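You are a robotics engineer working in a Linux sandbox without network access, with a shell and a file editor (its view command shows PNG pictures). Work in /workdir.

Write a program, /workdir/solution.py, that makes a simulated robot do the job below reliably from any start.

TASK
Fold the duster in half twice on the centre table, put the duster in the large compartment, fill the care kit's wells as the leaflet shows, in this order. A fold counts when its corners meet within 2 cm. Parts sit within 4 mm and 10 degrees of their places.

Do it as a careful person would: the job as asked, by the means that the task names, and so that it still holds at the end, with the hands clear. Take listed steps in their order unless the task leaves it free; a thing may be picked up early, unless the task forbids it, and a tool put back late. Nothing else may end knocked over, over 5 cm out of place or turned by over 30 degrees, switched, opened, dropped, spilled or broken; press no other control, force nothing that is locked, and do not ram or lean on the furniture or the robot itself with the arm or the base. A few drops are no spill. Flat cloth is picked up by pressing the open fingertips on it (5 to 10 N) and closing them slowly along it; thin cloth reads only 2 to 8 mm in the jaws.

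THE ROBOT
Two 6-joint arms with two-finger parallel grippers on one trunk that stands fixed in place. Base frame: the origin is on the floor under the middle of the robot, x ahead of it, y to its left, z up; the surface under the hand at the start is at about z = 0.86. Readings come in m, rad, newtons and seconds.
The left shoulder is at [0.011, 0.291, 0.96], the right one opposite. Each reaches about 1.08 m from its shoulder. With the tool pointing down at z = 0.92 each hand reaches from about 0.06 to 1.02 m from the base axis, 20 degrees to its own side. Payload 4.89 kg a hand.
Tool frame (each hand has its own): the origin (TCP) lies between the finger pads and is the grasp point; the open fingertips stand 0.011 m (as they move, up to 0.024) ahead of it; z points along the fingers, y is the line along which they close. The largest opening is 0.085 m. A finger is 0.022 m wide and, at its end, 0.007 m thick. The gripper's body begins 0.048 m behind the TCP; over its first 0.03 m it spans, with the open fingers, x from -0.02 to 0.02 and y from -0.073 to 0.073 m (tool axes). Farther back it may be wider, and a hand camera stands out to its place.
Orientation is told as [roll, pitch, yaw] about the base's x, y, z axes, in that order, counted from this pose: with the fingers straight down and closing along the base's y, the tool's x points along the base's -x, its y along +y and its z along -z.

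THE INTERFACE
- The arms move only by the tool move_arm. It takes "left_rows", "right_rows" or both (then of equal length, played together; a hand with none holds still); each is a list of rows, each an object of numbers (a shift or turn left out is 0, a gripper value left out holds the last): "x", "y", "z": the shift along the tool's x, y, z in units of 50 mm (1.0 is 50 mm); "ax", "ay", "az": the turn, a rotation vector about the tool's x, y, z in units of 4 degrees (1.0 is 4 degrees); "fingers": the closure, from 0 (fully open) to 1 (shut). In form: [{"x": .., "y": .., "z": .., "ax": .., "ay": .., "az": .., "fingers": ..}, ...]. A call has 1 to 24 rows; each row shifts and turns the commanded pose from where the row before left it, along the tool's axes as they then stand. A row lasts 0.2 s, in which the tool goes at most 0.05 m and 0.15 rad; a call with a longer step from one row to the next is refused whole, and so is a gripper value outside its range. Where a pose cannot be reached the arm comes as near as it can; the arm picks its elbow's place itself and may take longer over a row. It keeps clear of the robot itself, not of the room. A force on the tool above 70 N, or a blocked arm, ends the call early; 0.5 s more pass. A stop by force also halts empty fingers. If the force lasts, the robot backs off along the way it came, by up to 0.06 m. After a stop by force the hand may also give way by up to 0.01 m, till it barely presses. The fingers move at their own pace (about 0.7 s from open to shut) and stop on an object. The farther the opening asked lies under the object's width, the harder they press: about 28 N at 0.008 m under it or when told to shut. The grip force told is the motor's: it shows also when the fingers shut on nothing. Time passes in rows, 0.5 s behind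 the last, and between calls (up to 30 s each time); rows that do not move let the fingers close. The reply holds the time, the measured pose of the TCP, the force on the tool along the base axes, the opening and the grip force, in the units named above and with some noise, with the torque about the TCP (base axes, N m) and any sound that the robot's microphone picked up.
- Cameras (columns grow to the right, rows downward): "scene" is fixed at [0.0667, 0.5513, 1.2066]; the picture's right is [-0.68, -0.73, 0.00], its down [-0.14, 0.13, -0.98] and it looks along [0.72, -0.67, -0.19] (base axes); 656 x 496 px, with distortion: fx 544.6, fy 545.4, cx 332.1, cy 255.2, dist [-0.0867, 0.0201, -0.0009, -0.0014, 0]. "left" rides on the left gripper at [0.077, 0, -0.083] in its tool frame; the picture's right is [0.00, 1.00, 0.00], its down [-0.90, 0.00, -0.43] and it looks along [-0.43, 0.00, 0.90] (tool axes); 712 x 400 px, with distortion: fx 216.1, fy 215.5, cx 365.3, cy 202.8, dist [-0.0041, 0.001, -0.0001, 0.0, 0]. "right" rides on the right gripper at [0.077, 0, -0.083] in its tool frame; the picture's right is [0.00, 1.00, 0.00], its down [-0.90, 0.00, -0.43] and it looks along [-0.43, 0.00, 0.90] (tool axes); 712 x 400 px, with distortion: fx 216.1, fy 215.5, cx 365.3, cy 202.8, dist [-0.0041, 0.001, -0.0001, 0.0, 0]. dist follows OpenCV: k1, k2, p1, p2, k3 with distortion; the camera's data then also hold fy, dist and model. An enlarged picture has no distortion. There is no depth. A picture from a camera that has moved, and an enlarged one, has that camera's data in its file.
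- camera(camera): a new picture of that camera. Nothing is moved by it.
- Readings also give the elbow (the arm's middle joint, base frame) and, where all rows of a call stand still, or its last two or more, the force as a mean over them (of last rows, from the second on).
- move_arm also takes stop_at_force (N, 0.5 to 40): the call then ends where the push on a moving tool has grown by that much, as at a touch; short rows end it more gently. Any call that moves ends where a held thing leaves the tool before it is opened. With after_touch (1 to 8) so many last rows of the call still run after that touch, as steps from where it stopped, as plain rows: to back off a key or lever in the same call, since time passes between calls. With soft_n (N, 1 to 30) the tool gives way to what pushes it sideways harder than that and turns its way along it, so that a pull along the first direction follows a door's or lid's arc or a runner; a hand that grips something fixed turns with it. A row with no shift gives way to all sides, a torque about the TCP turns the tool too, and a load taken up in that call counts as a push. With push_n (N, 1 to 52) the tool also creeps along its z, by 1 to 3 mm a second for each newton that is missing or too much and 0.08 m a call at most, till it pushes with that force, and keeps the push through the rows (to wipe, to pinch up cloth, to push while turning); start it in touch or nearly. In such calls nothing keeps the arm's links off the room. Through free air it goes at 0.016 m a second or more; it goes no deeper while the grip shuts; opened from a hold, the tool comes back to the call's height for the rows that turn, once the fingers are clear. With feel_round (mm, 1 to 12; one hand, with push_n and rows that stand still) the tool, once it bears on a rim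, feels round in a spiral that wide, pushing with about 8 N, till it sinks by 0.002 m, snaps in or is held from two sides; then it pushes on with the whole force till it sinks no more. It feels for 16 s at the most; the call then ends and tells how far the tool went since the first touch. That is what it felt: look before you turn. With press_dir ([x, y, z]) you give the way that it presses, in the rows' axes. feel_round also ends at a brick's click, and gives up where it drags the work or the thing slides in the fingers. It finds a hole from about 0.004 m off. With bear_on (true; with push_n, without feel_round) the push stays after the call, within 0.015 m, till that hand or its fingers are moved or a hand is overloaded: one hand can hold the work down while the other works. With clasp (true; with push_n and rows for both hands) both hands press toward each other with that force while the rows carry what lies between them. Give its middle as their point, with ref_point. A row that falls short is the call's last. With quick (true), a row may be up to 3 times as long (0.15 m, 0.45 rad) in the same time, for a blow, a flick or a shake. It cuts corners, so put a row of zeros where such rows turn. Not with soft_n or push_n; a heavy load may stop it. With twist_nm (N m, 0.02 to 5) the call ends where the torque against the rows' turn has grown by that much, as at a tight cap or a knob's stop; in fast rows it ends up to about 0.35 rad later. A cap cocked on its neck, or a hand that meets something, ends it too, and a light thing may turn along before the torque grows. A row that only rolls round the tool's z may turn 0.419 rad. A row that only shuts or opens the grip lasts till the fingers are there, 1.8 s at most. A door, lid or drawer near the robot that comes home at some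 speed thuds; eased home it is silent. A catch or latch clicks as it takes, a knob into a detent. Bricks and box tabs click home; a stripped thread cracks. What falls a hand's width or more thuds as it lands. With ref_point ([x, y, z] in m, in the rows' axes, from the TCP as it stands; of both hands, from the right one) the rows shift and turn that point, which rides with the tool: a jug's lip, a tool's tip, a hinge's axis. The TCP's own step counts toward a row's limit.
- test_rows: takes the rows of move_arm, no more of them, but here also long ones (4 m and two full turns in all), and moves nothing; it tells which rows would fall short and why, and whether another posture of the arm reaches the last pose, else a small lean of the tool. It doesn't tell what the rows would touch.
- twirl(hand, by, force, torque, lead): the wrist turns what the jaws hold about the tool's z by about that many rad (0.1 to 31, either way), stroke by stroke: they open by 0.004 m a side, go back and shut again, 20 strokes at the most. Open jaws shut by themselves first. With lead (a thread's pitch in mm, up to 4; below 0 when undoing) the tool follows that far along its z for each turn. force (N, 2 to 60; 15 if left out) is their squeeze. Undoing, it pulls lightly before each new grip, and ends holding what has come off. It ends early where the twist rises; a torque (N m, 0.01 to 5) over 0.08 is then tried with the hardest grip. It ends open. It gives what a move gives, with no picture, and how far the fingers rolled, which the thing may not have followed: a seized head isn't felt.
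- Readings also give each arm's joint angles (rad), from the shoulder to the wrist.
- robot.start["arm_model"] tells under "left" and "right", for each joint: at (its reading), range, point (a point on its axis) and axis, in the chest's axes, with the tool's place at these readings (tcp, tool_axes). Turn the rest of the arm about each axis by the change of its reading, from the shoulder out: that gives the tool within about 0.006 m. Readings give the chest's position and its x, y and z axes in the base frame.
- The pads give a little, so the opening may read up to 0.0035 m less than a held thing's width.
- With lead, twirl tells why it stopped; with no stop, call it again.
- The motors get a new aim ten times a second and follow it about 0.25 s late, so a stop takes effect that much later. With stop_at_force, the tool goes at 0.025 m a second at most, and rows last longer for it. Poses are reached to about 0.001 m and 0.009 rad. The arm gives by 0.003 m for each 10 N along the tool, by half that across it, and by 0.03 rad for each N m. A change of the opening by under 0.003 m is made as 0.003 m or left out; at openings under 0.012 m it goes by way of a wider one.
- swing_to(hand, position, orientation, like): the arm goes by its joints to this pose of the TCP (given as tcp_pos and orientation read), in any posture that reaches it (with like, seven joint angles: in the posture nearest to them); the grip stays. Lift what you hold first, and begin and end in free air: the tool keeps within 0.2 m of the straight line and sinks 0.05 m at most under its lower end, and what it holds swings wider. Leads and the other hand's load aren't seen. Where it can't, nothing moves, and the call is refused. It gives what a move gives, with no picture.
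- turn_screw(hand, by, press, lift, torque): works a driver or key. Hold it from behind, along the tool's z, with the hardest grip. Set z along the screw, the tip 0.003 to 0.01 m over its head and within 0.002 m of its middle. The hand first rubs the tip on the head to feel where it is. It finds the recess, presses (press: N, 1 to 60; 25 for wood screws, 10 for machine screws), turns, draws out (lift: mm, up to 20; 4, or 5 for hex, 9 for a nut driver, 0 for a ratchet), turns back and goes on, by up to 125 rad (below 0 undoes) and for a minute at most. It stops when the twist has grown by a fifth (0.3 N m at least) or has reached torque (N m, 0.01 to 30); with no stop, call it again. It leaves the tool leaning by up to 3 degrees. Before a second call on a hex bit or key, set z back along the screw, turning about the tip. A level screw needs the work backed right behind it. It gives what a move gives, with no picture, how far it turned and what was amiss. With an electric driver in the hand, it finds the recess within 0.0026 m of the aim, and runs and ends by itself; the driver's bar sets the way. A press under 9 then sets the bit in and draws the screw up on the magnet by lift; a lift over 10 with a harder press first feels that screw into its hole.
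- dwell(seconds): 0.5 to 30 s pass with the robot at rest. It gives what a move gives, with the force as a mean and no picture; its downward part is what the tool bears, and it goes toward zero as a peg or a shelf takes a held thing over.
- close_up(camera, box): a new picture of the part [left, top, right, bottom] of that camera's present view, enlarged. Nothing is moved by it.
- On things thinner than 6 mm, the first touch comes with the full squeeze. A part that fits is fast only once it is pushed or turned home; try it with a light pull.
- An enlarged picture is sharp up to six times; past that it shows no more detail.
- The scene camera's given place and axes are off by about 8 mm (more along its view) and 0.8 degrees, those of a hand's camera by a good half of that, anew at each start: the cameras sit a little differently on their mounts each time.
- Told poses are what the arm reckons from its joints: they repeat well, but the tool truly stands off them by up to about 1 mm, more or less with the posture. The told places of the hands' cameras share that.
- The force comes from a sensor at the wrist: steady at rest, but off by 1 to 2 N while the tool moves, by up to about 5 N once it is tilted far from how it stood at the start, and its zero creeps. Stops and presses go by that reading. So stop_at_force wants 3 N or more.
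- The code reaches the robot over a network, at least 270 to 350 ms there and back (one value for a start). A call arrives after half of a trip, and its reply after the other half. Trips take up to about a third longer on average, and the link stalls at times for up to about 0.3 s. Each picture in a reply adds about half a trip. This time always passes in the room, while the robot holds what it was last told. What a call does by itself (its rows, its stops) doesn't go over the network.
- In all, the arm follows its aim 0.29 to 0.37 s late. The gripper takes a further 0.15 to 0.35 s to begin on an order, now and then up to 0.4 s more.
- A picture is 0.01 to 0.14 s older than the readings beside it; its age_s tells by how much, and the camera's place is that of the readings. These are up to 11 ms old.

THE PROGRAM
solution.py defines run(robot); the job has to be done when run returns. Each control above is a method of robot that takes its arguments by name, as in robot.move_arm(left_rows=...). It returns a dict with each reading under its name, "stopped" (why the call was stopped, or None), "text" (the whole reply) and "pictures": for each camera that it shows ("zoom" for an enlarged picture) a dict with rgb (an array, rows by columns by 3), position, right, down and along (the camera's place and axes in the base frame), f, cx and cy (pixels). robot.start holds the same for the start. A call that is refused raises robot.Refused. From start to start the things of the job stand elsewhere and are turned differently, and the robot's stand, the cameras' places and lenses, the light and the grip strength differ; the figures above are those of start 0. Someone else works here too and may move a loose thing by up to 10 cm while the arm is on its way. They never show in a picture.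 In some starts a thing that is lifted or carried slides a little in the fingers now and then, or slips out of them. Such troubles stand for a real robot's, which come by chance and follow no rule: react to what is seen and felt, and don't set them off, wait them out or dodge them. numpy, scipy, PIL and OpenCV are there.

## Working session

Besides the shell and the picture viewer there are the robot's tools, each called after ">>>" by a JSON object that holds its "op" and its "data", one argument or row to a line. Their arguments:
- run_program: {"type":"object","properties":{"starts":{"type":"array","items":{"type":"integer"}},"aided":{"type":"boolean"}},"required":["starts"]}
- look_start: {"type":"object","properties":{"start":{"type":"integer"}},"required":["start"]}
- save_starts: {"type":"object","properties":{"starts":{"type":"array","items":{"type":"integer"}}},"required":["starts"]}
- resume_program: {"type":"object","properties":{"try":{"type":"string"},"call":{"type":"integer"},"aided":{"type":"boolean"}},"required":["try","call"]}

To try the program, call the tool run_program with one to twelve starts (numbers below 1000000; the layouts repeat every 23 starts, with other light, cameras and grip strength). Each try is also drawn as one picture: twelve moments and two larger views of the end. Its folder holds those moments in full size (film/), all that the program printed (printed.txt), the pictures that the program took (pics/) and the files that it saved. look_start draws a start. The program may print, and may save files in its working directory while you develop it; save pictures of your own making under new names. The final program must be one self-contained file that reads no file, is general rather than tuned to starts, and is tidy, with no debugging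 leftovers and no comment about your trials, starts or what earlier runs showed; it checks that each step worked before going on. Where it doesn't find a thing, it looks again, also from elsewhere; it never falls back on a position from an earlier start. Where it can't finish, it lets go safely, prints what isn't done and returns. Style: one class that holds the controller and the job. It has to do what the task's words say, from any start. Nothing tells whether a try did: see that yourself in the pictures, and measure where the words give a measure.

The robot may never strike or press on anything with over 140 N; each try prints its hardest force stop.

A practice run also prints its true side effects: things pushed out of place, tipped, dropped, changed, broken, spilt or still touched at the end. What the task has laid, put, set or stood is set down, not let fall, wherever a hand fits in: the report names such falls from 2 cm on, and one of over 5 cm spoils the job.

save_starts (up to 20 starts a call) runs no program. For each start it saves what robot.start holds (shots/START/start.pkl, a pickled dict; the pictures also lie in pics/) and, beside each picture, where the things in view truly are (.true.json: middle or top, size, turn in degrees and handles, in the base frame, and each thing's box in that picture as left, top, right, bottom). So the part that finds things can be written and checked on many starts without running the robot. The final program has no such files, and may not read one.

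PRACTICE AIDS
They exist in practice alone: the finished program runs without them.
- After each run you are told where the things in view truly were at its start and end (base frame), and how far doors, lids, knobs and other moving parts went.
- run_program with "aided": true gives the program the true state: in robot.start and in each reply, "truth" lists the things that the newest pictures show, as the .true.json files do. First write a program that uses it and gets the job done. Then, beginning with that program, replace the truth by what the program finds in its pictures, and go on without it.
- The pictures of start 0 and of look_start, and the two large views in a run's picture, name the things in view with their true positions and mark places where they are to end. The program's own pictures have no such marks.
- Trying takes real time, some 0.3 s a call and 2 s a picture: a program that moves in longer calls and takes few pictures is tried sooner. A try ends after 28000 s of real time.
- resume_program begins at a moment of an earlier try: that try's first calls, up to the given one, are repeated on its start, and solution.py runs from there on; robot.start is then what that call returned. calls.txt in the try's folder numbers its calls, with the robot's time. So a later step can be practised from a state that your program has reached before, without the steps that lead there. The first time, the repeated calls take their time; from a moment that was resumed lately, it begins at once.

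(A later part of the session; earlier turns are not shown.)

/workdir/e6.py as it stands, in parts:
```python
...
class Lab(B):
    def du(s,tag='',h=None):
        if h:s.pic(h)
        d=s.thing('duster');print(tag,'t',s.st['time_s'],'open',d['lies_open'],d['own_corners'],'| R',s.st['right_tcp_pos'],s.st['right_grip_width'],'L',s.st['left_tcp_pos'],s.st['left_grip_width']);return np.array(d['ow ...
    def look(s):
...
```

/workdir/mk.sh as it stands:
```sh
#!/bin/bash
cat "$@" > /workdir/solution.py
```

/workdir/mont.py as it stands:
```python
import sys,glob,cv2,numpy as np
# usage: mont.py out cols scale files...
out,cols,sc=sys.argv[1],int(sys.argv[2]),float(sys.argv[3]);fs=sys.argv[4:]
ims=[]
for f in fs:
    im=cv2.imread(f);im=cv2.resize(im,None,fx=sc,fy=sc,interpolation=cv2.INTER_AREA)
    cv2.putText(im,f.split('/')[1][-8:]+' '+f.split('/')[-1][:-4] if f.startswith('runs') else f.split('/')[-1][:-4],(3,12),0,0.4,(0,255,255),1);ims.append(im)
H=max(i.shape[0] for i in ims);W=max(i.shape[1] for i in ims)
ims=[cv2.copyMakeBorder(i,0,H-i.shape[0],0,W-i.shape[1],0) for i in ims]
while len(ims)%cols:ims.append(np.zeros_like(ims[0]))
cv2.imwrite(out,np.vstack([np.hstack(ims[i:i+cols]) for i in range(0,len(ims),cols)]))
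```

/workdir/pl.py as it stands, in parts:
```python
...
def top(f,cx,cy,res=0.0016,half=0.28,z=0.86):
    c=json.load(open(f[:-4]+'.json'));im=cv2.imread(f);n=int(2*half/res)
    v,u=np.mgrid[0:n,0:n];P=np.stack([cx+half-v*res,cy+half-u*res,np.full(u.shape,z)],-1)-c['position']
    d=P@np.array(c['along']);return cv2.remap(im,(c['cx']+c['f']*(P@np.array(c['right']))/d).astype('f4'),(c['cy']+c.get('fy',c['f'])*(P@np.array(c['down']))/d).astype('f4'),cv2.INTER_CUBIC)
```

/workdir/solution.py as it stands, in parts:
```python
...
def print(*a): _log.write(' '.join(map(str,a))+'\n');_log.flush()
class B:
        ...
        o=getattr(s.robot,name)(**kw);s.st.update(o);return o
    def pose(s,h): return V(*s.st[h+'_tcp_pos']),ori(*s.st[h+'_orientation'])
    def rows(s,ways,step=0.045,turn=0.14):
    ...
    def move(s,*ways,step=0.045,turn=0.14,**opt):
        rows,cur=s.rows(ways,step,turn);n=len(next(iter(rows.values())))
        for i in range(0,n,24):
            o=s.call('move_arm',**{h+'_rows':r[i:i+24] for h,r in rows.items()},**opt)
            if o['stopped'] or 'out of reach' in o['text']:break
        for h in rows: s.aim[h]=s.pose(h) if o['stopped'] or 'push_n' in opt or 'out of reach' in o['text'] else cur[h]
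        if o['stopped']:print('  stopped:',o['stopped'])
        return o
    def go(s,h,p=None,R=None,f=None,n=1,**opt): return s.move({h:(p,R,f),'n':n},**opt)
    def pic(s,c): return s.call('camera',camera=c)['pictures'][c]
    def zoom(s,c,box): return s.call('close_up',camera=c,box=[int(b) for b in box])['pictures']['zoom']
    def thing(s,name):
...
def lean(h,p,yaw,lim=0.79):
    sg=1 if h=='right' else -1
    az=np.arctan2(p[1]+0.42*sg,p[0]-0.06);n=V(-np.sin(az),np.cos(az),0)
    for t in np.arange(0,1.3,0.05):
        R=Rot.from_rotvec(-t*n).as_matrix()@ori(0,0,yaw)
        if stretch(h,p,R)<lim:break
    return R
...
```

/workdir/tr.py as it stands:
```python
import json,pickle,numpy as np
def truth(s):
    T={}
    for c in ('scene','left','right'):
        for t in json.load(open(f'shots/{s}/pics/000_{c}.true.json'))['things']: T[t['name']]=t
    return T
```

>>> {"op": "resume_program", "data": {
  "try": "008_start11",
  "call": 56,
  "aided": true
}}

```text
start 11: the program ran to its end; ended at 214 s after 43 calls; force stops 0; side effects: none; picture: runs/009_start11/film.png
truly, at the start (base frame, m): duster middle [0.774, 0.129, 0.88], its own corners [[0.857, 0.042, 0.861], [0.834, 0.152, 0.861], [0.751, 0.226, 0.861], [0.748, 0.028, 0.875]], 24% lying open; centre table top [1.065, 0.0, 0.86], turned 90.0 degrees; large compartment top [0.829, -0.261, 0.875], turned -90.0 degrees; polish bottle middle [0.756, -0.116, 0.92], turned 59.0 degrees; fret oil bottle middle [0.653, -0.127, 0.911], turned 9.0 degrees; dusting brush middle [0.688, -0.175, 0.906], turned -85.0 degrees; guitar slide middle [0.648, -0.28, 0.899], turned 91.0 degrees; bridge pin tube middle [0.687, -0.334, 0.895], turned 147.0 degrees; lube stick middle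 [0.759, -0.517, 0.893], turned -149.0 degrees; pick tin middle [0.677, -0.48, 0.887], turned -171.0 degrees; wax pot middle [0.696, -0.541, 0.888], turned 132.0 degrees; packing work board middle [0.795, -0.32, 0.865], turned -90.0 degrees; care kit case middle [0.829, -0.32, 0.883], turned -90.0 degrees
truly, at the end (base frame, m): duster middle [0.72, 0.149, 0.868], its own corners [[0.651, 0.223, 0.871], [0.664, 0.2, 0.865], [0.644, 0.214, 0.864], [0.671, 0.207, 0.861]], 24% lying open; centre table top [1.065, 0.0, 0.86], turned 90.0 degrees; large compartment top [0.829, -0.261, 0.875], turned -90.0 degrees; polish bottle middle [0.756, -0.116, 0.92], turned 59.0 degrees; fret oil bottle middle [0.653, -0.127, 0.911], turned 9.0 degrees; dusting brush middle [0.688, -0.175, 0.906], turned -85.0 degrees; guitar slide middle [0.648, -0.28, 0.899], turned 91.0 degrees; bridge pin tube middle [0.687, -0.334, 0.895], turned 147.0 degrees; lube stick middle [0.759, -0.517, 0.893], turned -149.0 degrees; pick tin middle [0.677, -0.48, 0.887], turned -171.0 degrees; wax pot middle [0.696, -0.541, 0.888], turned 132.0 degrees; gummed tape dispenser lever middle [0.941, 0.493, 1.072], turned to -0.0 degrees (shut 0.0, open 40.0); packing work board middle [0.795, -0.32, 0.865], turned -90.0 degrees; gummed tape dispenser middle [0.879, 0.56, 0.951], turned 180.0 degrees; care kit case middle [0.829, -0.32, 0.883], turned -90.0 degrees
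truly, parts that move: gummed tape dispenser lever turns from 0 (shut) to 40 (open) degrees: -0 at the start, -0 to -0 on the way, -0 at the end; guitar g tuning peg turns from -360 (shut) to 360 (open) degrees: 0 at the start, 0 to 0 on the way, 0 at the end; guitar b tuning peg turns from -360 (shut) to 360 (open) degrees: 0 at the start, 0 to 0 on the way, 0 at the end
```

```bash
cd /workdir; d=$(ls -d runs/* | tail -1); echo $d; cut -c1-250 $d/log.txt; ls $d/pics/*.png | tail -19 | grep -v xx | head -19 | tail -18 | xargs python3 mont.py v/m.png 4 0.55
```

```text
runs/009_start11
look t 128.6 open 0.99 [[0.628, 0.048, 0.861], [0.922, 0.035, 0.861], [0.935, 0.332, 0.861], [0.651, 0.324, 0.871]] | R [0.5498, -0.2009, 1.1491] 0.0851 L [0.7208, 0.1893, 1.1693] 0.0851
pressed t 135.1 open 0.99 [[0.629, 0.047, 0.861], [0.922, 0.035, 0.861], [0.935, 0.332, 0.861], [0.651, 0.324, 0.87]] | R [0.6428, 0.0598, 0.8835] 0.0363 L [0.6619, 0.3085, 0.8846] 0.0363
shut t 139.7 open 0.94 [[0.641, 0.046, 0.862], [0.907, 0.038, 0.861], [0.917, 0.334, 0.861], [0.654, 0.33, 0.871]] | R [0.6424, 0.06, 0.8853] 0.0023 L [0.6624, 0.3079, 0.8857] 0.002
lifted t 140.9 open 0.9 [[0.639, 0.047, 0.893], [0.901, 0.042, 0.861], [0.908, 0.337, 0.861], [0.648, 0.324, 0.89]] | R [0.6406, 0.0605, 0.9149] 0.0023 L [0.6615, 0.3093, 0.916] 0.002
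hang t 146.1 open 0.11 [[0.635, 0.056, 1.128], [0.631, 0.083, 0.863], [0.777, 0.332, 0.874], [0.747, 0.311, 1.124]] | R [0.6419, 0.0684, 1.1511] 0.0023 L [0.7548, 0.2916, 1.1505] 0.002
half t 150.5 open 0.71 [[0.815, -0.033, 0.958], [0.677, 0.071, 0.861], [0.78, 0.331, 0.863], [0.929, 0.221, 0.951]] | R [0.8213, -0.0203, 0.981] 0.0023 L [0.9326, 0.2012, 0.9798] 0.002
down t 155.8 open 0.47 [[0.687, 0.068, 0.871], [0.679, 0.065, 0.861], [0.754, 0.346, 0.863], [0.776, 0.332, 0.874]] | R [0.693, 0.0804, 0.8932] 0.0023 L [0.7841, 0.3088, 0.8952] 0.002
open t 159.1 open 0.47 [[0.677, 0.071, 0.869], [0.678, 0.065, 0.861], [0.754, 0.346, 0.863], [0.774, 0.333, 0.874]] | R [0.6926, 0.0801, 0.8939] 0.0251 L [0.784, 0.3086, 0.8954] 0.0251
look t 169.2 open 0.48 [[0.666, 0.077, 0.861], [0.678, 0.065, 0.861], [0.754, 0.346, 0.863], [0.774, 0.333, 0.874]] | R [0.5517, -0.2008, 1.1459] 0.0851 L [0.7207, 0.1894, 1.1649] 0.0851
pressed t 177.0 open 0.49 [[0.661, 0.08, 0.861], [0.679, 0.065, 0.861], [0.754, 0.346, 0.863], [0.774, 0.333, 0.874]] | R [0.7934, 0.044, 0.8861] 0.0432 L [0.695, 0.0778, 0.8853] 0.0432
shut t 185.8 open 0.45 [[0.66, 0.08, 0.872], [0.686, 0.079, 0.861], [0.744, 0.336, 0.863], [0.762, 0.323, 0.874]] | R [0.7924, 0.0453, 0.8874] 0.0069 L [0.6945, 0.0783, 0.8873] 0.0073
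lifted t 187.7 open 0.45 [[0.659, 0.081, 0.902], [0.686, 0.079, 0.888], [0.744, 0.335, 0.863], [0.762, 0.322, 0.874]] | R [0.7952, 0.0434, 0.9159] 0.0023 L [0.6931, 0.0777, 0.9167] 0.0059
hang t 191.7 open 0.08 [[0.695, 0.22, 1.174], [0.702, 0.195, 1.157], [0.73, 0.21, 0.892], [0.741, 0.206, 0.906]] | R [0.7032, 0.0802, 1.1868] 0.0023 L [0.702, 0.1859, 1.1866] 0.004
half t 196.7 open 0.35 [[0.841, 0.22, 0.971], [0.85, 0.195, 0.952], [0.645, 0.215, 0.861], [0.671, 0.207, 0.861]] | R [0.8508, 0.0794, 0.9808] 0.0023 L [0.8508, 0.1868, 0.9812] 0.004
down t 201.9 open 0.24 [[0.663, 0.227, 0.887], [0.67, 0.201, 0.87], [0.643, 0.214, 0.865], [0.67, 0.207, 0.861]] | R [0.6709, 0.0861, 0.8984] 0.0023 L [0.6707, 0.1925, 0.8991] 0.004
look t 212.9 open 0.24 [[0.651, 0.223, 0.871], [0.664, 0.2, 0.865], [0.644, 0.214, 0.864], [0.671, 0.207, 0.861]] | R [0.5519, -0.1995, 1.1481] 0.0851 L [0.7221, 0.1883, 1.167] 0.0848
```

View /workdir/v/m.png

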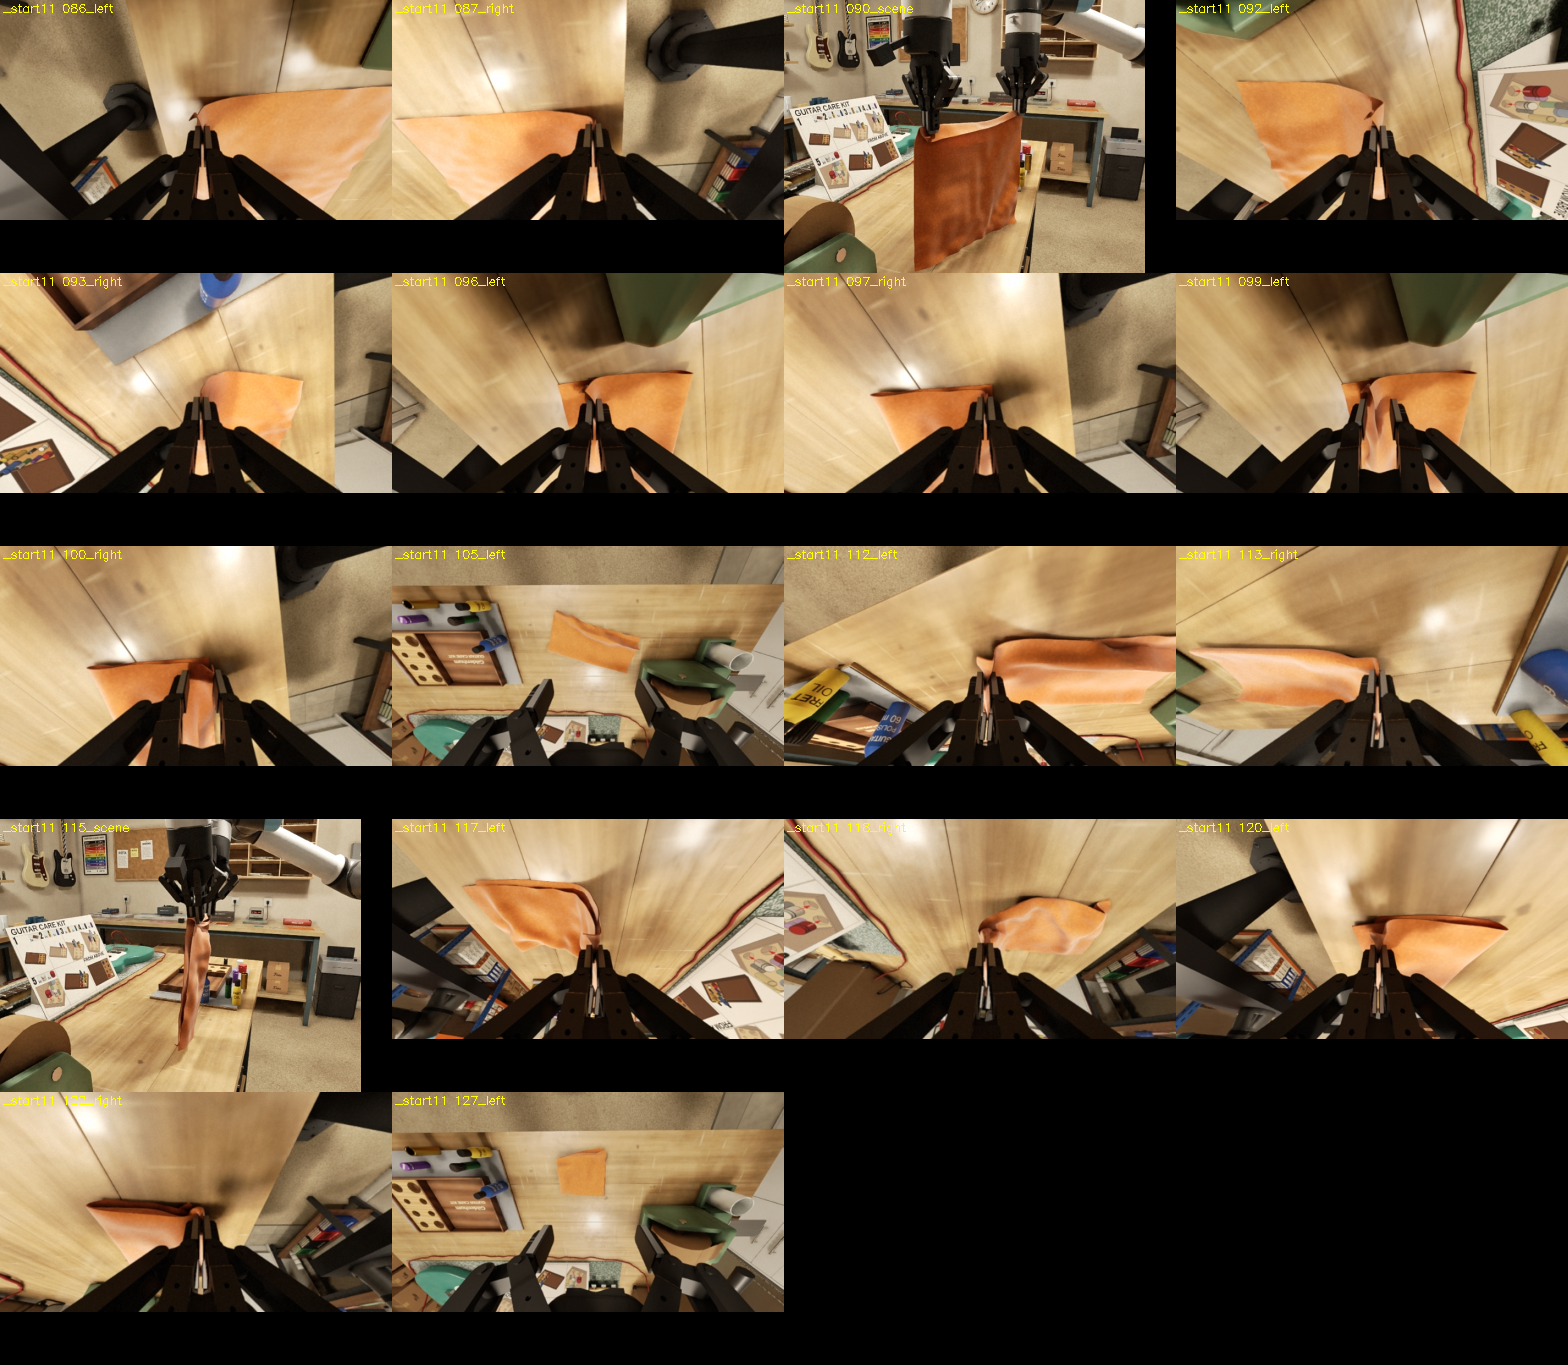

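```bash
cd /workdir
python3 - <<'E'
import pickle,numpy as np
for s in range(23):
    d=pickle.load(open(f'/workdir/shots/{s}/start.pkl','rb'));c=d['pictures']['right']
    if s%3==0:print(d['chest position'],d['left_tcp_pos'],d['right_tcp_pos'],d['right_orientation'],c['rgb'].shape,c['f'],c['cx'],c['cy'],c['dist'])
E
mkdir -p src; cat > src/00_head.py <<'E'
"""Fold the duster twice, stow it in the care kit and fill the kit's wells."""
import itertools

import cv2
import numpy as np
from scipy import ndimage
from scipy.optimize import least_squares
from scipy.spatial.transform import Rotation

HANDS = ("right", "left")
UP = np.array([0.0, 0.0, 1.0])
TOOL_DOWN = np.diag([-1.0, 1.0, -1.0])
TABLE = 0.86

# Arms and grippers (m).
SIDE = {"right": 1.0, "left": -1.0}
SHOULDER = {"right": np.array([0.06, -0.42, 0.96]), "left": np.array([0.06, 0.42, 0.96])}
UPPER_ARM, FOREARM, WRIST_ASIDE, WRIST_LINK, WRIST_TO_TCP = 0.425, 0.392, 0.134, 0.1, 0.242
STRETCH = 0.803
FULL_OPENING = 0.085
TIP = 0.024
CAMERA_MOUNT = np.array([0.077, 0.0, -0.083])
CLEAR_SIGHT = np.array([-0.15, 0.0, 0.989])

E
cat > src/10_util.py <<'E'

class Trouble(Exception):
    """A step did not work out."""


def vec(*numbers):
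    return np.array(numbers, float)


def unit(v):
    return v / np.maximum(np.linalg.norm(v, axis=-1, keepdims=True), 1e-12)


def heading(angle):
    return vec(np.cos(angle), np.sin(angle), 0.0)


def at_height(point, z):
    return vec(point[0], point[1], z)


def turn(rotation_vector):
    return Rotation.from_rotvec(rotation_vector).as_matrix()


def tool_axes(pointing, closing):
    """The tool's axes, as columns, for a pointing and a closing direction."""
    z = unit(pointing)
    y = unit(closing - np.sum(closing * z, -1, keepdims=True) * z)
    return np.stack([np.cross(y, z), y, z], -1)


def tip_ahead(opening):
    """How far the fingertips stand ahead of the TCP."""
    return np.interp(opening, [0.0, 0.021, 0.042, 0.064, 0.085], [0.024, 0.0235, 0.0215, 0.0175, 0.011])


def project(view, points):
    """Pixels at which a view shows points of the base frame."""
    local = (points - view["position"]) @ view["axes"]
    depth = np.maximum(local[..., 2], 1e-3)
    x, y = local[..., 0] / depth, local[..., 1] / depth
    k1, k2, p1, p2, k3 = view["dist"]
    r2 = np.minimum(x * x + y * y, 5.0)
    gain = 1 + r2 * (k1 + r2 * (k2 + r2 * k3))
    u = x * gain + 2 * p1 * x * y + p2 * (r2 + 2 * x * x)
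    v = y * gain + 2 * p2 * x * y + p1 * (r2 + 2 * y * y)
    return np.stack([u, v], -1) * view["focal"] + view["centre"]


def sample(image, pixels):
    """Bilinear values of an image at a two-dimensional array of pixels."""
    pixels = np.clip(pixels, -10, 4000).astype(np.float32)
    return cv2.remap(image, pixels, None, cv2.INTER_LINEAR, borderMode=cv2.BORDER_CONSTANT)

E
cat > src/20_motion.py <<'E'

class CareKitJob:
    """The controller and the job."""

    def __init__(self, robot):
        self.robot = robot
        self.state = dict(robot.start)
        self.aim = {hand: self.pose(hand) for hand in HANDS}
        self.mount = {hand: np.zeros(6) for hand in HANDS}
        self.fixtures = {"table": (vec(1.0, 0.0, TABLE - 0.5), np.eye(3), vec(0.6, 2.0, 0.5))}
        self.parts = {}
        self.load = {hand: None for hand in HANDS}

    # ---- readings and plain motion ----

    def call(self, control, **arguments):
        reply = getattr(self.robot, control)(**arguments)
        self.state.update(reply)
        return reply

    def pose(self, hand):
        axes = Rotation.from_euler("xyz", self.state[hand + "_orientation"]).as_matrix() @ TOOL_DOWN
        return vec(*self.state[hand + "_tcp_pos"]), axes

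    def width(self, hand):
        return self.state[hand + "_grip_width"]

    def play(self, paths, opening=None, **options):
        """Runs paths of equal length (hand: positions, axes); returns why they stopped, if they did."""
        rows = {}
        for hand, (points, axes) in paths.items():
            before = np.concatenate([[self.aim[hand][1]], axes[:-1]])
            steps = np.diff(points, axis=0, prepend=[self.aim[hand][0]])
            shifts = np.einsum("nij,ni->nj", before, steps) / 0.05
            turns = Rotation.from_matrix(before.transpose(0, 2, 1) @ axes).as_rotvec(degrees=True) / 4
            rows[hand] = [dict(zip(("x", "y", "z", "ax", "ay", "az"), map(float, row)))
                          for row in np.hstack([shifts, turns])]
            if opening is not None:
                for row, value in zip(rows[hand], np.broadcast_to(opening, len(points))):
                    row["fingers"] = float(np.clip(1 - value / FULL_OPENING, 0, 1))
        stop = None
        for first in range(0, len(points), 24):
            reply = self.call("move_arm", **{hand + "_rows": rows[hand][first:first + 24] for hand in rows}, **options)
            stop = reply["stopped"] or ("out of reach" if "out of reach" in reply["text"] else None)
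            if stop:
                break
        for hand, (points, axes) in paths.items():
            measured = self.pose(hand)
            strayed = np.linalg.norm(measured[0] - points[-1]) > 0.0025 or np.abs(measured[1] - axes[-1]).max() > 0.03
            self.aim[hand] = measured if stop or strayed else (points[-1], axes[-1])
        return stop

    def trace(self, ways, step=0.045, swing=0.13):
        """Row poses from the present aims through waypoints (each hand: pose), clear of the wrist's end stops."""
        now = {hand: self.aim[hand] for hand in ways[0]}
        pieces = {hand: [] for hand in now}
        for way in ways:
            ends, count = {}, 1
            for hand, (point, axes) in way.items():
                both = np.array([now[hand][0], point]), np.array([now[hand][1], axes])
                roll = self.skeleton(hand, *both)["roll"]
                ends[hand] = both[0], both[1][:, :, 2], roll
                angle = max(Rotation.from_matrix(both[1][0].T @ axes).magnitude(), abs(roll[1] - roll[0]))
                count = max(count, int(np.ceil(max(np.linalg.norm(point - both[0][0]) / step, angle / swing) - 1e-6)))
            while True:
                share = np.linspace(0, 1, count + 1)[:, None]
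                piece = {hand: self.rolled(hand, *(e[0] + share * (e[1] - e[0]) for e in ends[hand])) for hand in way}
                fastest = max(Rotation.from_matrix(axes[:-1].transpose(0, 2, 1) @ axes[1:]).magnitude().max()
                              for _, axes in piece.values())
                if fastest < 0.147 or count > 200:
                    break
                count += 1
            for hand, (points, axes) in piece.items():
                pieces[hand].append((points[1:], axes[1:]))
            now = way
        return {hand: tuple(np.concatenate(column) for column in zip(*pieces[hand])) for hand in pieces}

    def move(self, ways, step=0.045, opening=None, **options):
        return self.play(self.trace(ways, step), opening, **options)

    def shift(self, hands, by, **options):
        return self.move([{hand: (self.aim[hand][0] + by, self.aim[hand][1]) for hand in hands}], **options)

    def stay(self, hands, rows, opening=None, **options):
        return self.play({hand: tuple(np.repeat([a], rows, 0) for a in self.aim[hand]) for hand in hands},
                         opening, **options)

    # ---- arm model and clearances ----

    @staticmethod
    def skeleton(hand, points, axes):
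        """The arm's joints, its stretch and the wrist's roll for arrays of tool poses."""
        pointing = axes[..., 2]
        wrist = points - WRIST_TO_TCP * pointing
        out = wrist - SHOULDER[hand]
        aside = np.arcsin(WRIST_ASIDE / np.maximum(np.hypot(out[:, 0], out[:, 1]), 0.2))
        azimuth = np.arctan2(out[:, 1], out[:, 0]) - SIDE[hand] * aside
        ahead = np.stack([np.cos(azimuth), np.sin(azimuth), 0 * azimuth], -1)
        across = np.cross(UP, ahead)
        link = unit(np.cross(pointing, across))
        knuckle = wrist - WRIST_LINK * link
        root = knuckle - SIDE[hand] * WRIST_ASIDE * across
        span = root - SHOULDER[hand]
        stretch = np.linalg.norm(span, axis=-1)
        along = (stretch ** 2 + UPPER_ARM ** 2 - FOREARM ** 2) / (2 * stretch)
        rise = np.sqrt(np.maximum(UPPER_ARM ** 2 - along ** 2, 0))
        elbow = SHOULDER[hand] + along[:, None] * unit(span) + rise[:, None] * np.cross(unit(span), across)
        side = np.cross(pointing, link)
        roll = np.arctan2(-np.sum(axes[..., 0] * side, -1), -np.sum(axes[..., 0] * link, -1))
        return {"wrist": wrist, "link": link, "side": side, "knuckle": knuckle, "root": root, "elbow": elbow,
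                "stretch": stretch, "roll": roll, "skew": np.abs(np.sum(pointing * across, -1))}

    def rolled(self, hand, points, pointing, roll):
        """Tool poses from positions, pointing directions and the wrist's roll."""
        pointing = unit(pointing)
        arm = self.skeleton(hand, points, np.stack([pointing] * 3, -1))
        x = -np.cos(roll) * arm["link"] - np.sin(roll) * arm["side"]
        return points, np.stack([x, np.cross(pointing, x), pointing], -1)

    def reachable(self, hand, points, axes, stretch=STRETCH):
        arm = self.skeleton(hand, points, axes)
        return ((arm["stretch"] < stretch) & (arm["stretch"] > 0.2) & (np.abs(arm["roll"]) < 2.95)
                & (arm["skew"] < 0.9) & (arm["link"][:, 2] > -0.9))

    @staticmethod
    def finger_balls(opening):
        """Balls (x, y, z, radius in the tool frame) that outline the two fingers' ends."""
        half, tip = opening / 2, tip_ahead(opening)
        outline = [(0.0, 0.0), (0.007, 0.0), (0.0125, 0.007), (0.0125, 0.022), (0.0125, 0.036), (0.0, 0.012), (0.0, 0.025)]
        return np.array([(x, s * (half + y), tip - back, 0.0)
                         for s in (-1, 1) for y, back in outline for x in (-0.011, 0.0, 0.011)])

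    @staticmethod
    def hand_balls(opening):
        """Balls that outline the linkage, the gripper's body and the camera."""
        half, tip = opening / 2, tip_ahead(opening)
        bend = 0.05 + 0.08 * opening
        links = [(x, s * y, z, 0.011) for s in (-1, 1) for x in (-0.008, 0.008) for y, z in (
            (half + 0.004, tip - 0.046), (half + 0.022, tip - 0.051), ((half + 0.022 + bend) / 2, tip - 0.07),
            (bend + 0.002, tip - 0.09))]
        body = [(0, -0.012, -0.066, 0.02), (0, 0.012, -0.066, 0.02), (0, -0.024, -0.087, 0.02), (0, 0.024, -0.087, 0.02),
                (-0.04, 0, -0.096, 0.021), (0.081, -0.008, -0.099, 0.022), (0.081, 0.008, -0.099, 0.022),
                (0.055, 0, -0.113, 0.012)]
        return np.array(links + body + [(0, 0, z, 0.043) for z in np.arange(-0.118, -0.28, -0.035)])

    def balls(self, hand, points, axes, opening, fingers=True):
        """Centres (pose, ball, 3) and radii of the balls that cover hand, load, wrist and forearm."""
        local = [self.hand_balls(opening)]
        if fingers:
            local.append(self.finger_balls(opening))
            if self.load[hand] is not None:
                local.append(self.load[hand])
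        local = np.vstack(local)
        arm = self.skeleton(hand, points, axes)
        bones = [(arm["wrist"], arm["knuckle"], (-0.2, 0.35, 0.7, 1.0)), (arm["knuckle"], arm["root"], (0.33, 0.66, 1.0, 1.2)),
                 (arm["root"], arm["elbow"], np.arange(0.12, 1.0, 0.12))]
        joints = np.stack([a + share * (b - a) for a, b, shares in bones for share in shares], 1)
        centres = np.concatenate([points[:, None] + local[:, :3] @ axes.transpose(0, 2, 1), joints], 1)
        return centres, np.concatenate([local[:, 3], np.full(joints.shape[1], 0.046)])

    def distance(self, points, skip=()):
        """Signed distance of points from the known fixtures and parts."""
        nearest = np.full(points.shape[:-1], np.inf)
        for name, (centre, axes, half) in self.fixtures.items():
            if name not in skip:
                beyond = np.abs((points - centre) @ axes) - half
                nearest = np.minimum(nearest, np.linalg.norm(np.maximum(beyond, 0), axis=-1) + np.minimum(beyond.max(-1), 0))
        for name, part in self.parts.items():
            if name not in skip:
                nearest = np.minimum(nearest, self.part_distance(name, part, points))
        return nearest

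    def part_distance(self, name, part, points):
        along = (points - part["foot"]) @ part["axis"]
        radial = np.sqrt(np.maximum(np.sum((points - part["foot"]) ** 2, -1) - along ** 2, 0))
        nearest = np.inf
        for radius, low, high in PARTS[name]["shape"]:
            a, b = radial - radius, np.maximum(low - along, along - high)
            nearest = np.minimum(nearest, np.hypot(np.maximum(a, 0), np.maximum(b, 0)) + np.minimum(np.maximum(a, b), 0))
        return nearest

    def clearance(self, hand, points, axes, opening, skip=(), fingers=True):
        centres, radii = self.balls(hand, points, axes, opening, fingers)
        return (self.distance(centres, skip) - radii).min(-1)

    def arms_apart(self, right, left, opening=0.04):
        """The gap between the two arms for pairs of poses."""
        (a, ra), (b, rb) = (self.balls(hand, *poses, opening, fingers=False) for hand, poses in zip(HANDS, (right, left)))
        squares = np.sum(a * a, -1)[:, :, None] + np.sum(b * b, -1)[:, None] - 2 * a @ b.transpose(0, 2, 1)
        return (np.sqrt(np.maximum(squares, 0)) - ra[:, None] - rb).min((1, 2))

    def apart_from_other(self, hand, points, axes):
        poses = {other: tuple(a[None] for a in self.aim[other]) for other in HANDS}
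        poses[hand] = points, axes
        return self.arms_apart(poses["right"], poses["left"], FULL_OPENING)

    # ---- planned motion ----

    @staticmethod
    def leanings(axes, most=1.0):
        """The given tool axes leant in all directions, least lean first, and the angles of lean."""
        vectors = np.array([np.zeros(3)] + [angle * heading(direction) for angle in np.arange(0.1, most + 0.01, 0.1)
                                            for direction in np.arange(12) * np.pi / 6])
        return turn(vectors) @ axes, np.linalg.norm(vectors, axis=1)

    def within_reach(self, hand, point, axes):
        """The pose at a point with the least lean from the given axes that the arm reaches."""
        leant, _ = self.leanings(axes)
        good = self.reachable(hand, np.broadcast_to(point, (len(leant), 3)), leant, STRETCH - 0.004)
        return point, leant[np.argmax(good)]

    def travel(self, goals, opening=None, skip=(), margin=0.012, step=0.045):
        """Takes one or both hands to poses on the lowest way that is clear of everything."""
        size = {hand: max(self.width(hand), opening or 0.0) for hand in goals}
        best = None
        for height, back in [(0, 0)] + list(itertools.product((0.96, 1.0, 1.04, 1.08, 1.13, 1.19), (0.0, 0.1))):
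            def over(hand, pose):
                home = unit(at_height(SHOULDER[hand] - pose[0], 0))
                return self.within_reach(hand, at_height(pose[0] + back * home, max(pose[0][2], height)), pose[1])
            ways = [{hand: over(hand, poses[hand]) for hand in goals} for poses in (self.aim, goals)] if height else []
            fine = self.trace(ways + [goals], 0.012, 0.06)
            score = np.inf
            for hand, path in fine.items():
                gaps = self.clearance(hand, *path, size[hand], skip)
                travelled = np.cumsum(np.linalg.norm(np.diff(path[0], axis=0, prepend=path[0][:1]), axis=1))
                wanted = np.minimum(gaps[0] + 0.1 * travelled, gaps[-1] + 0.1 * (travelled[-1] - travelled)) - 0.002
                score = min(score, (gaps - np.minimum(wanted, margin)).min())
                if not self.reachable(hand, *path, STRETCH + 0.01).all():
                    score = min(score, -0.05)
            apart = (self.arms_apart(fine["right"], fine["left"]) if len(goals) == 2
                     else self.apart_from_other(hand, *fine[hand]))
            score = min(score, apart.min() - min(0.01, apart[0], apart[-1]))
            if best is None or score > best[0]:
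                best = score, ways
            if score >= 0:
                break
        if best[0] < 0.004 - margin:
            raise Trouble("no clear way for the arm")
        stop = self.move(best[1] + [goals], step, opening)
        if stop:
            raise Trouble("the arm was stopped: " + stop)

    def rest_pose(self, hand):
        return vec(0.45, -SIDE[hand] * 0.36, 1.17), TOOL_DOWN

    def rest(self, *hands):
        away = {hand: self.rest_pose(hand) for hand in hands
                if np.linalg.norm(self.aim[hand][0] - self.rest_pose(hand)[0]) > 0.02}
        if away:
            self.travel(away)

    # ---- cameras ----

    def view_of(self, hand, picture):
        told = np.column_stack([picture["right"], picture["down"], picture["along"]])
        view = {"hand": hand, "rgb": picture["rgb"], "told": (vec(*picture["position"]), told),
                "focal": vec(picture["f"], picture.get("fy", picture["f"])), "centre": vec(picture["cx"], picture["cy"]),
                "dist": picture.get("dist", np.zeros(5)), "tool": self.pose(hand), "opening": self.width(hand)}
        return self.mounted(view, self.mount[hand])

    @staticmethod
    def mounted(view, mount):
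        """A view whose told camera pose is corrected by a shift and a turn in the camera's own axes."""
        position, axes = view["told"]
        return {**view, "position": position + axes @ mount[:3], "axes": axes @ turn(mount[3:])}

    def picture(self, hand):
        return self.view_of(hand, self.call("camera", camera=hand)["pictures"][hand])

    def close_up(self, hand, points):
        """An enlarged view of the space that the given points span."""
        lens = self.robot.start["pictures"][hand]
        point, axes = self.pose(hand)
        optics = vec(0, 1, 0), vec(-0.903, 0, -0.43), vec(-0.43, 0, 0.903)
        now = {**lens, "position": point + axes @ CAMERA_MOUNT, **dict(zip(("right", "down", "along"), (axes @ a for a in optics)))}
        pixels = project(self.view_of(hand, now), np.reshape(points, (-1, 3)))
        size = vec(*lens["rgb"].shape[1::-1])
        half = np.minimum(np.maximum(np.ptp(pixels, axis=0) / 2, size / 12), size / 2)
        middle = np.clip((pixels.min(0) + pixels.max(0)) / 2, half, size - half)
        box = [int(round(edge)) for edge in (*(middle - half), *(middle + half))]
        return self.view_of(hand, self.call("close_up", camera=hand, box=box)["pictures"]["zoom"])

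    def viewpoint(self, hand, target, distance, axes=TOOL_DOWN):
        """A free pose, leant as little as can be from the given axes, that has the target in clear sight."""
        leant, _ = self.leanings(axes)
        for further in (0.0, 0.04, 0.08, 0.14):
            points = target - leant @ ((distance + further) * CLEAR_SIGHT + CAMERA_MOUNT)
            good = self.reachable(hand, points, leant, STRETCH - 0.005)
            good &= self.clearance(hand, points, leant, FULL_OPENING) > 0.02
            good &= self.apart_from_other(hand, points, leant) > 0.02
            if good.any():
                return points[np.argmax(good)], leant[np.argmax(good)]
        raise Trouble("no place to look from")

    def look(self, hand, target, distance, extent, axes=TOOL_DOWN):
        """Brings a camera to bear on a box (half sizes: extent) around the target and returns the view."""
        self.travel({hand: self.viewpoint(hand, target, distance, axes)}, FULL_OPENING)
        self.call("dwell", seconds=0.5)
        return self.close_up(hand, target + extent * np.array(list(itertools.product((-1, 1), repeat=3))))

E
cat > src/dbg.py <<'E'

import pickle, time
_log = open('log.txt', 'w')
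def log(*a):
    _log.write(' '.join(str(np.round(x, 4).tolist()) if isinstance(x, (np.ndarray, np.floating, float)) else str(x) for x in a) + '\n'); _log.flush()
def thing(s, name):
    for t in s.state.get('truth', []):
        if t['name'] == name: s.__dict__.setdefault('_seen', {})[name] = t
    return s.__dict__.get('_seen', {}).get(name)
E
cat > e7.py <<'E'
PARTS={n:{'shape':[(d/2000,0,h/1000)]} for n,d,h in(('polish bottle',34,100),('fret oil bottle',26,82),('dusting brush',24,72),('guitar slide',24,58),('bridge pin tube',22,50),('lube stick',18,46),('pick tin',36,34),('wax pot',30,36))}
def run(robot):
    s=CareKitJob(robot);out={};t0=time.time()
    c=vec(*thing(s,'large compartment')['top']);T={n:thing(s,n) for n in PARTS}
    s.fixtures['disp']=(c+vec(0.05,0.82,0.1),np.eye(3),vec(0.08,0.19,0.12))
    s.fixtures['parts']=(c+vec(-0.14,-0.05,0.03),np.eye(3),vec(0.1,0.35,0.07))
    s.rest('left')
    out['first']=s.look('right',vec(0.76,-0.2,TABLE),0.45,vec(0.25,0.5,0))
    for k,dy in enumerate((-0.24,-0.03,0.18)):
        out['sv%d'%k]=s.look('right',at_height(c,0.89)+vec(-0.14,dy,0),0.31,vec(0.12,0.19,0.0))
    w=c+vec(0,-0.161,0.018)
    for k,(yaw,p,r) in enumerate(((0,0.15,0),(1.3,0,0.3),(-1.3,0,-0.3),(0,-0.35,0),(0.6,0.35,-0.25))):
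        out['cal%d'%k]=s.look('right',w,0.25,vec(0.11,0.07,0),Rotation.from_euler('xyz',[r,p,0]).as_matrix()@turn(yaw*UP)@TOOL_DOWN)
    def fingers(h):
        for k,o in enumerate((0.085,0.03)):
            s.stay([h],4,o);p,R=s.pose(h);out[h+'f%d'%k]=s.close_up(h,p+np.array([[x,y,z] for x in(-0.016,0.018) for y in(-o/2-0.016,o/2+0.016) for z in(-0.02,0.026)])@R.T)
    fingers('right')
    for n in PARTS:
        t=T[n] or thing(s,n)
        if t is None:continue
        out[n]=s.look('right',vec(*t['centre']),0.2,vec(0.06,0.06,0.03))
        if t['tilt']>10:
            a=heading(np.radians(t['yaw']+90))
            for k,sg in enumerate((1,-1)):
                try:out[n+str(k)]=s.look('right',vec(*t['centre']),0.2,vec(0.05,0.05,0.02),turn(0.55*sg*np.cross(UP,a))@TOOL_DOWN)
                except Trouble as e:log(n,k,e)
    s.rest('right')
    out['zone']=s.look('left',at_height(c,TABLE)+vec(0,0.45,0),0.45,vec(0.24,0.4,0));fingers('left')
    out['leaflet']=s.look('left',c+vec(0.385,0.233,0.12),0.4,vec(0.05,0.18,0.14),turn(vec(0,-0.8,0))@TOOL_DOWN)
    out['T']={n:T[n] or thing(s,n) for n in PARTS};out['c']=c;out['truth']=s.state['truth']
    pickle.dump(out,open('out.pkl','wb'));log('time',time.time()-t0)
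E
./mk.sh src/00_head.py src/10_util.py src/20_motion.py src/dbg.py e7.py
cat > fake.py <<'E'
# kinematic stand-in for the robot: catches coding errors before a real try
import pickle,numpy as np,json
from scipy.spatial.transform import Rotation as Rot
from tr import truth
D=np.diag([-1.,1,-1])
class Fake:
    class Refused(Exception):pass
    def __init__(s,k):
        s.start=pickle.load(open(f'/workdir/shots/{k}/start.pkl','rb'));s.start['truth']=list(truth(k).values());s.st={a:b for a,b in s.start.items() if a!='pictures'};s.n=0
    def move_arm(s,**kw):
        for h in('left','right'):
            rows=kw.get(h+'_rows',[]);assert len(rows)<=24;s.n+=len(rows)
            p=np.array(s.st[h+'_tcp_pos']);R=Rot.from_euler('xyz',s.st[h+'_orientation']).as_matrix()@D
            for r in rows:
                d=np.array([r[k] for k in'xyz'])*0.05;a=np.radians([4*r['a'+k] for k in'xyz']);q=3 if kw.get('quick') else 1
                assert np.linalg.norm(d)<=0.05*q and np.linalg.norm(a)<=0.15*q,(d,a)
                p=p+R@d;R=R@Rot.from_rotvec(a).as_matrix()
                if 'fingers' in r:s.st[h+'_grip_width']=max(0.002,0.085*(1-r['fingers']))
            s.st[h+'_tcp_pos']=p.tolist();s.st[h+'_orientation']=Rot.from_matrix(R@D).as_euler('xyz').tolist()
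        return dict(s.st)
    def dwell(s,**k):return dict(s.st)
    def camera(s,camera):return {'pictures':{camera:s.start['pictures'][camera]},'text':'','stopped':None}
    def close_up(s,camera,box):return {'pictures':{'zoom':s.start['pictures'][camera]},'text':'','stopped':None}
E
mkdir -p tmp; cd tmp; PYTHONPATH=.. python3 -c "
import solution,fake,time
for k in (0,1,14,9,22):
    t=time.time();f=fake.Fake(k);solution.run(f);print(k,f.n,time.time()-t)
"; cat log.txt
```

```text
[0.0001, -0.0, 0.9599] [0.4576, 0.1254, 1.187] [0.5431, -0.2773, 1.1448] [0.0, 0.0, 0.0] (400, 712, 3) 216.1 365.3 202.8 [-0.0041  0.001  -0.0001  0.      0.    ]
[0.0002, 0.0, 0.96] [0.4675, 0.0813, 1.1752] [0.4847, -0.2814, 1.2088] [0.0, 0.0, 0.0] (400, 712, 3) 216.1 365.3 202.8 [-0.0041  0.001  -0.0001  0.      0.    ]
[0.0002, 0.0, 0.96] [0.5368, 0.1615, 1.1341] [0.4729, -0.3015, 1.1752] [0.0, 0.0, 0.0] (400, 712, 3) 216.1 365.3 202.8 [-0.0041  0.001  -0.0001  0.      0.    ]
[-0.0, -0.0001, 0.96] [0.466, 0.088, 1.1963] [0.516, -0.3653, 1.1195] [0.0, 0.0, 0.002] (400, 712, 3) 216.1 365.3 202.8 [-0.0041  0.001  -0.0001  0.      0.    ]
[0.0001, 0.0, 0.9601] [0.469, 0.0748, 1.197] [0.4666, -0.3102, 1.1169] [0.0, 0.0, 0.0] (400, 712, 3) 216.1 365.3 202.8 [-0.0041  0.001  -0.0001  0.      0.    ]
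[0.0001, -0.0001, 0.96] [0.5266, 0.1923, 1.1843] [0.5024, -0.3158, 1.1529] [0.002, 0.0, 0.002] (400, 712, 3) 216.1 365.3 202.8 [-0.0041  0.001  -0.0001  0.      0.    ]
[0.0001, 0.0, 0.9601] [0.5721, 0.2082, 1.1542] [0.4581, -0.323, 1.1926] [0.0, 0.0, 0.0] (400, 712, 3) 216.1 365.3 202.8 [-0.0041  0.001  -0.0001  0.      0.    ]
[-0.0002, -0.0, 0.9601] [0.539, 0.1533, 1.1413] [0.4771, -0.294, 1.1689] [0.0, 0.0, 0.0] (400, 712, 3) 216.1 365.3 202.8 [-0.0041  0.001  -0.0001  0.      0.    ]Traceback (most recent call last):
  File "<string>", line 2, in <module>
    import solution,fake,time
  File "/workdir/solution.py", line 4, in <module>
    import cv2
ModuleNotFoundError: No module named 'cv2'
cat: log.txt: No such file or directory
```

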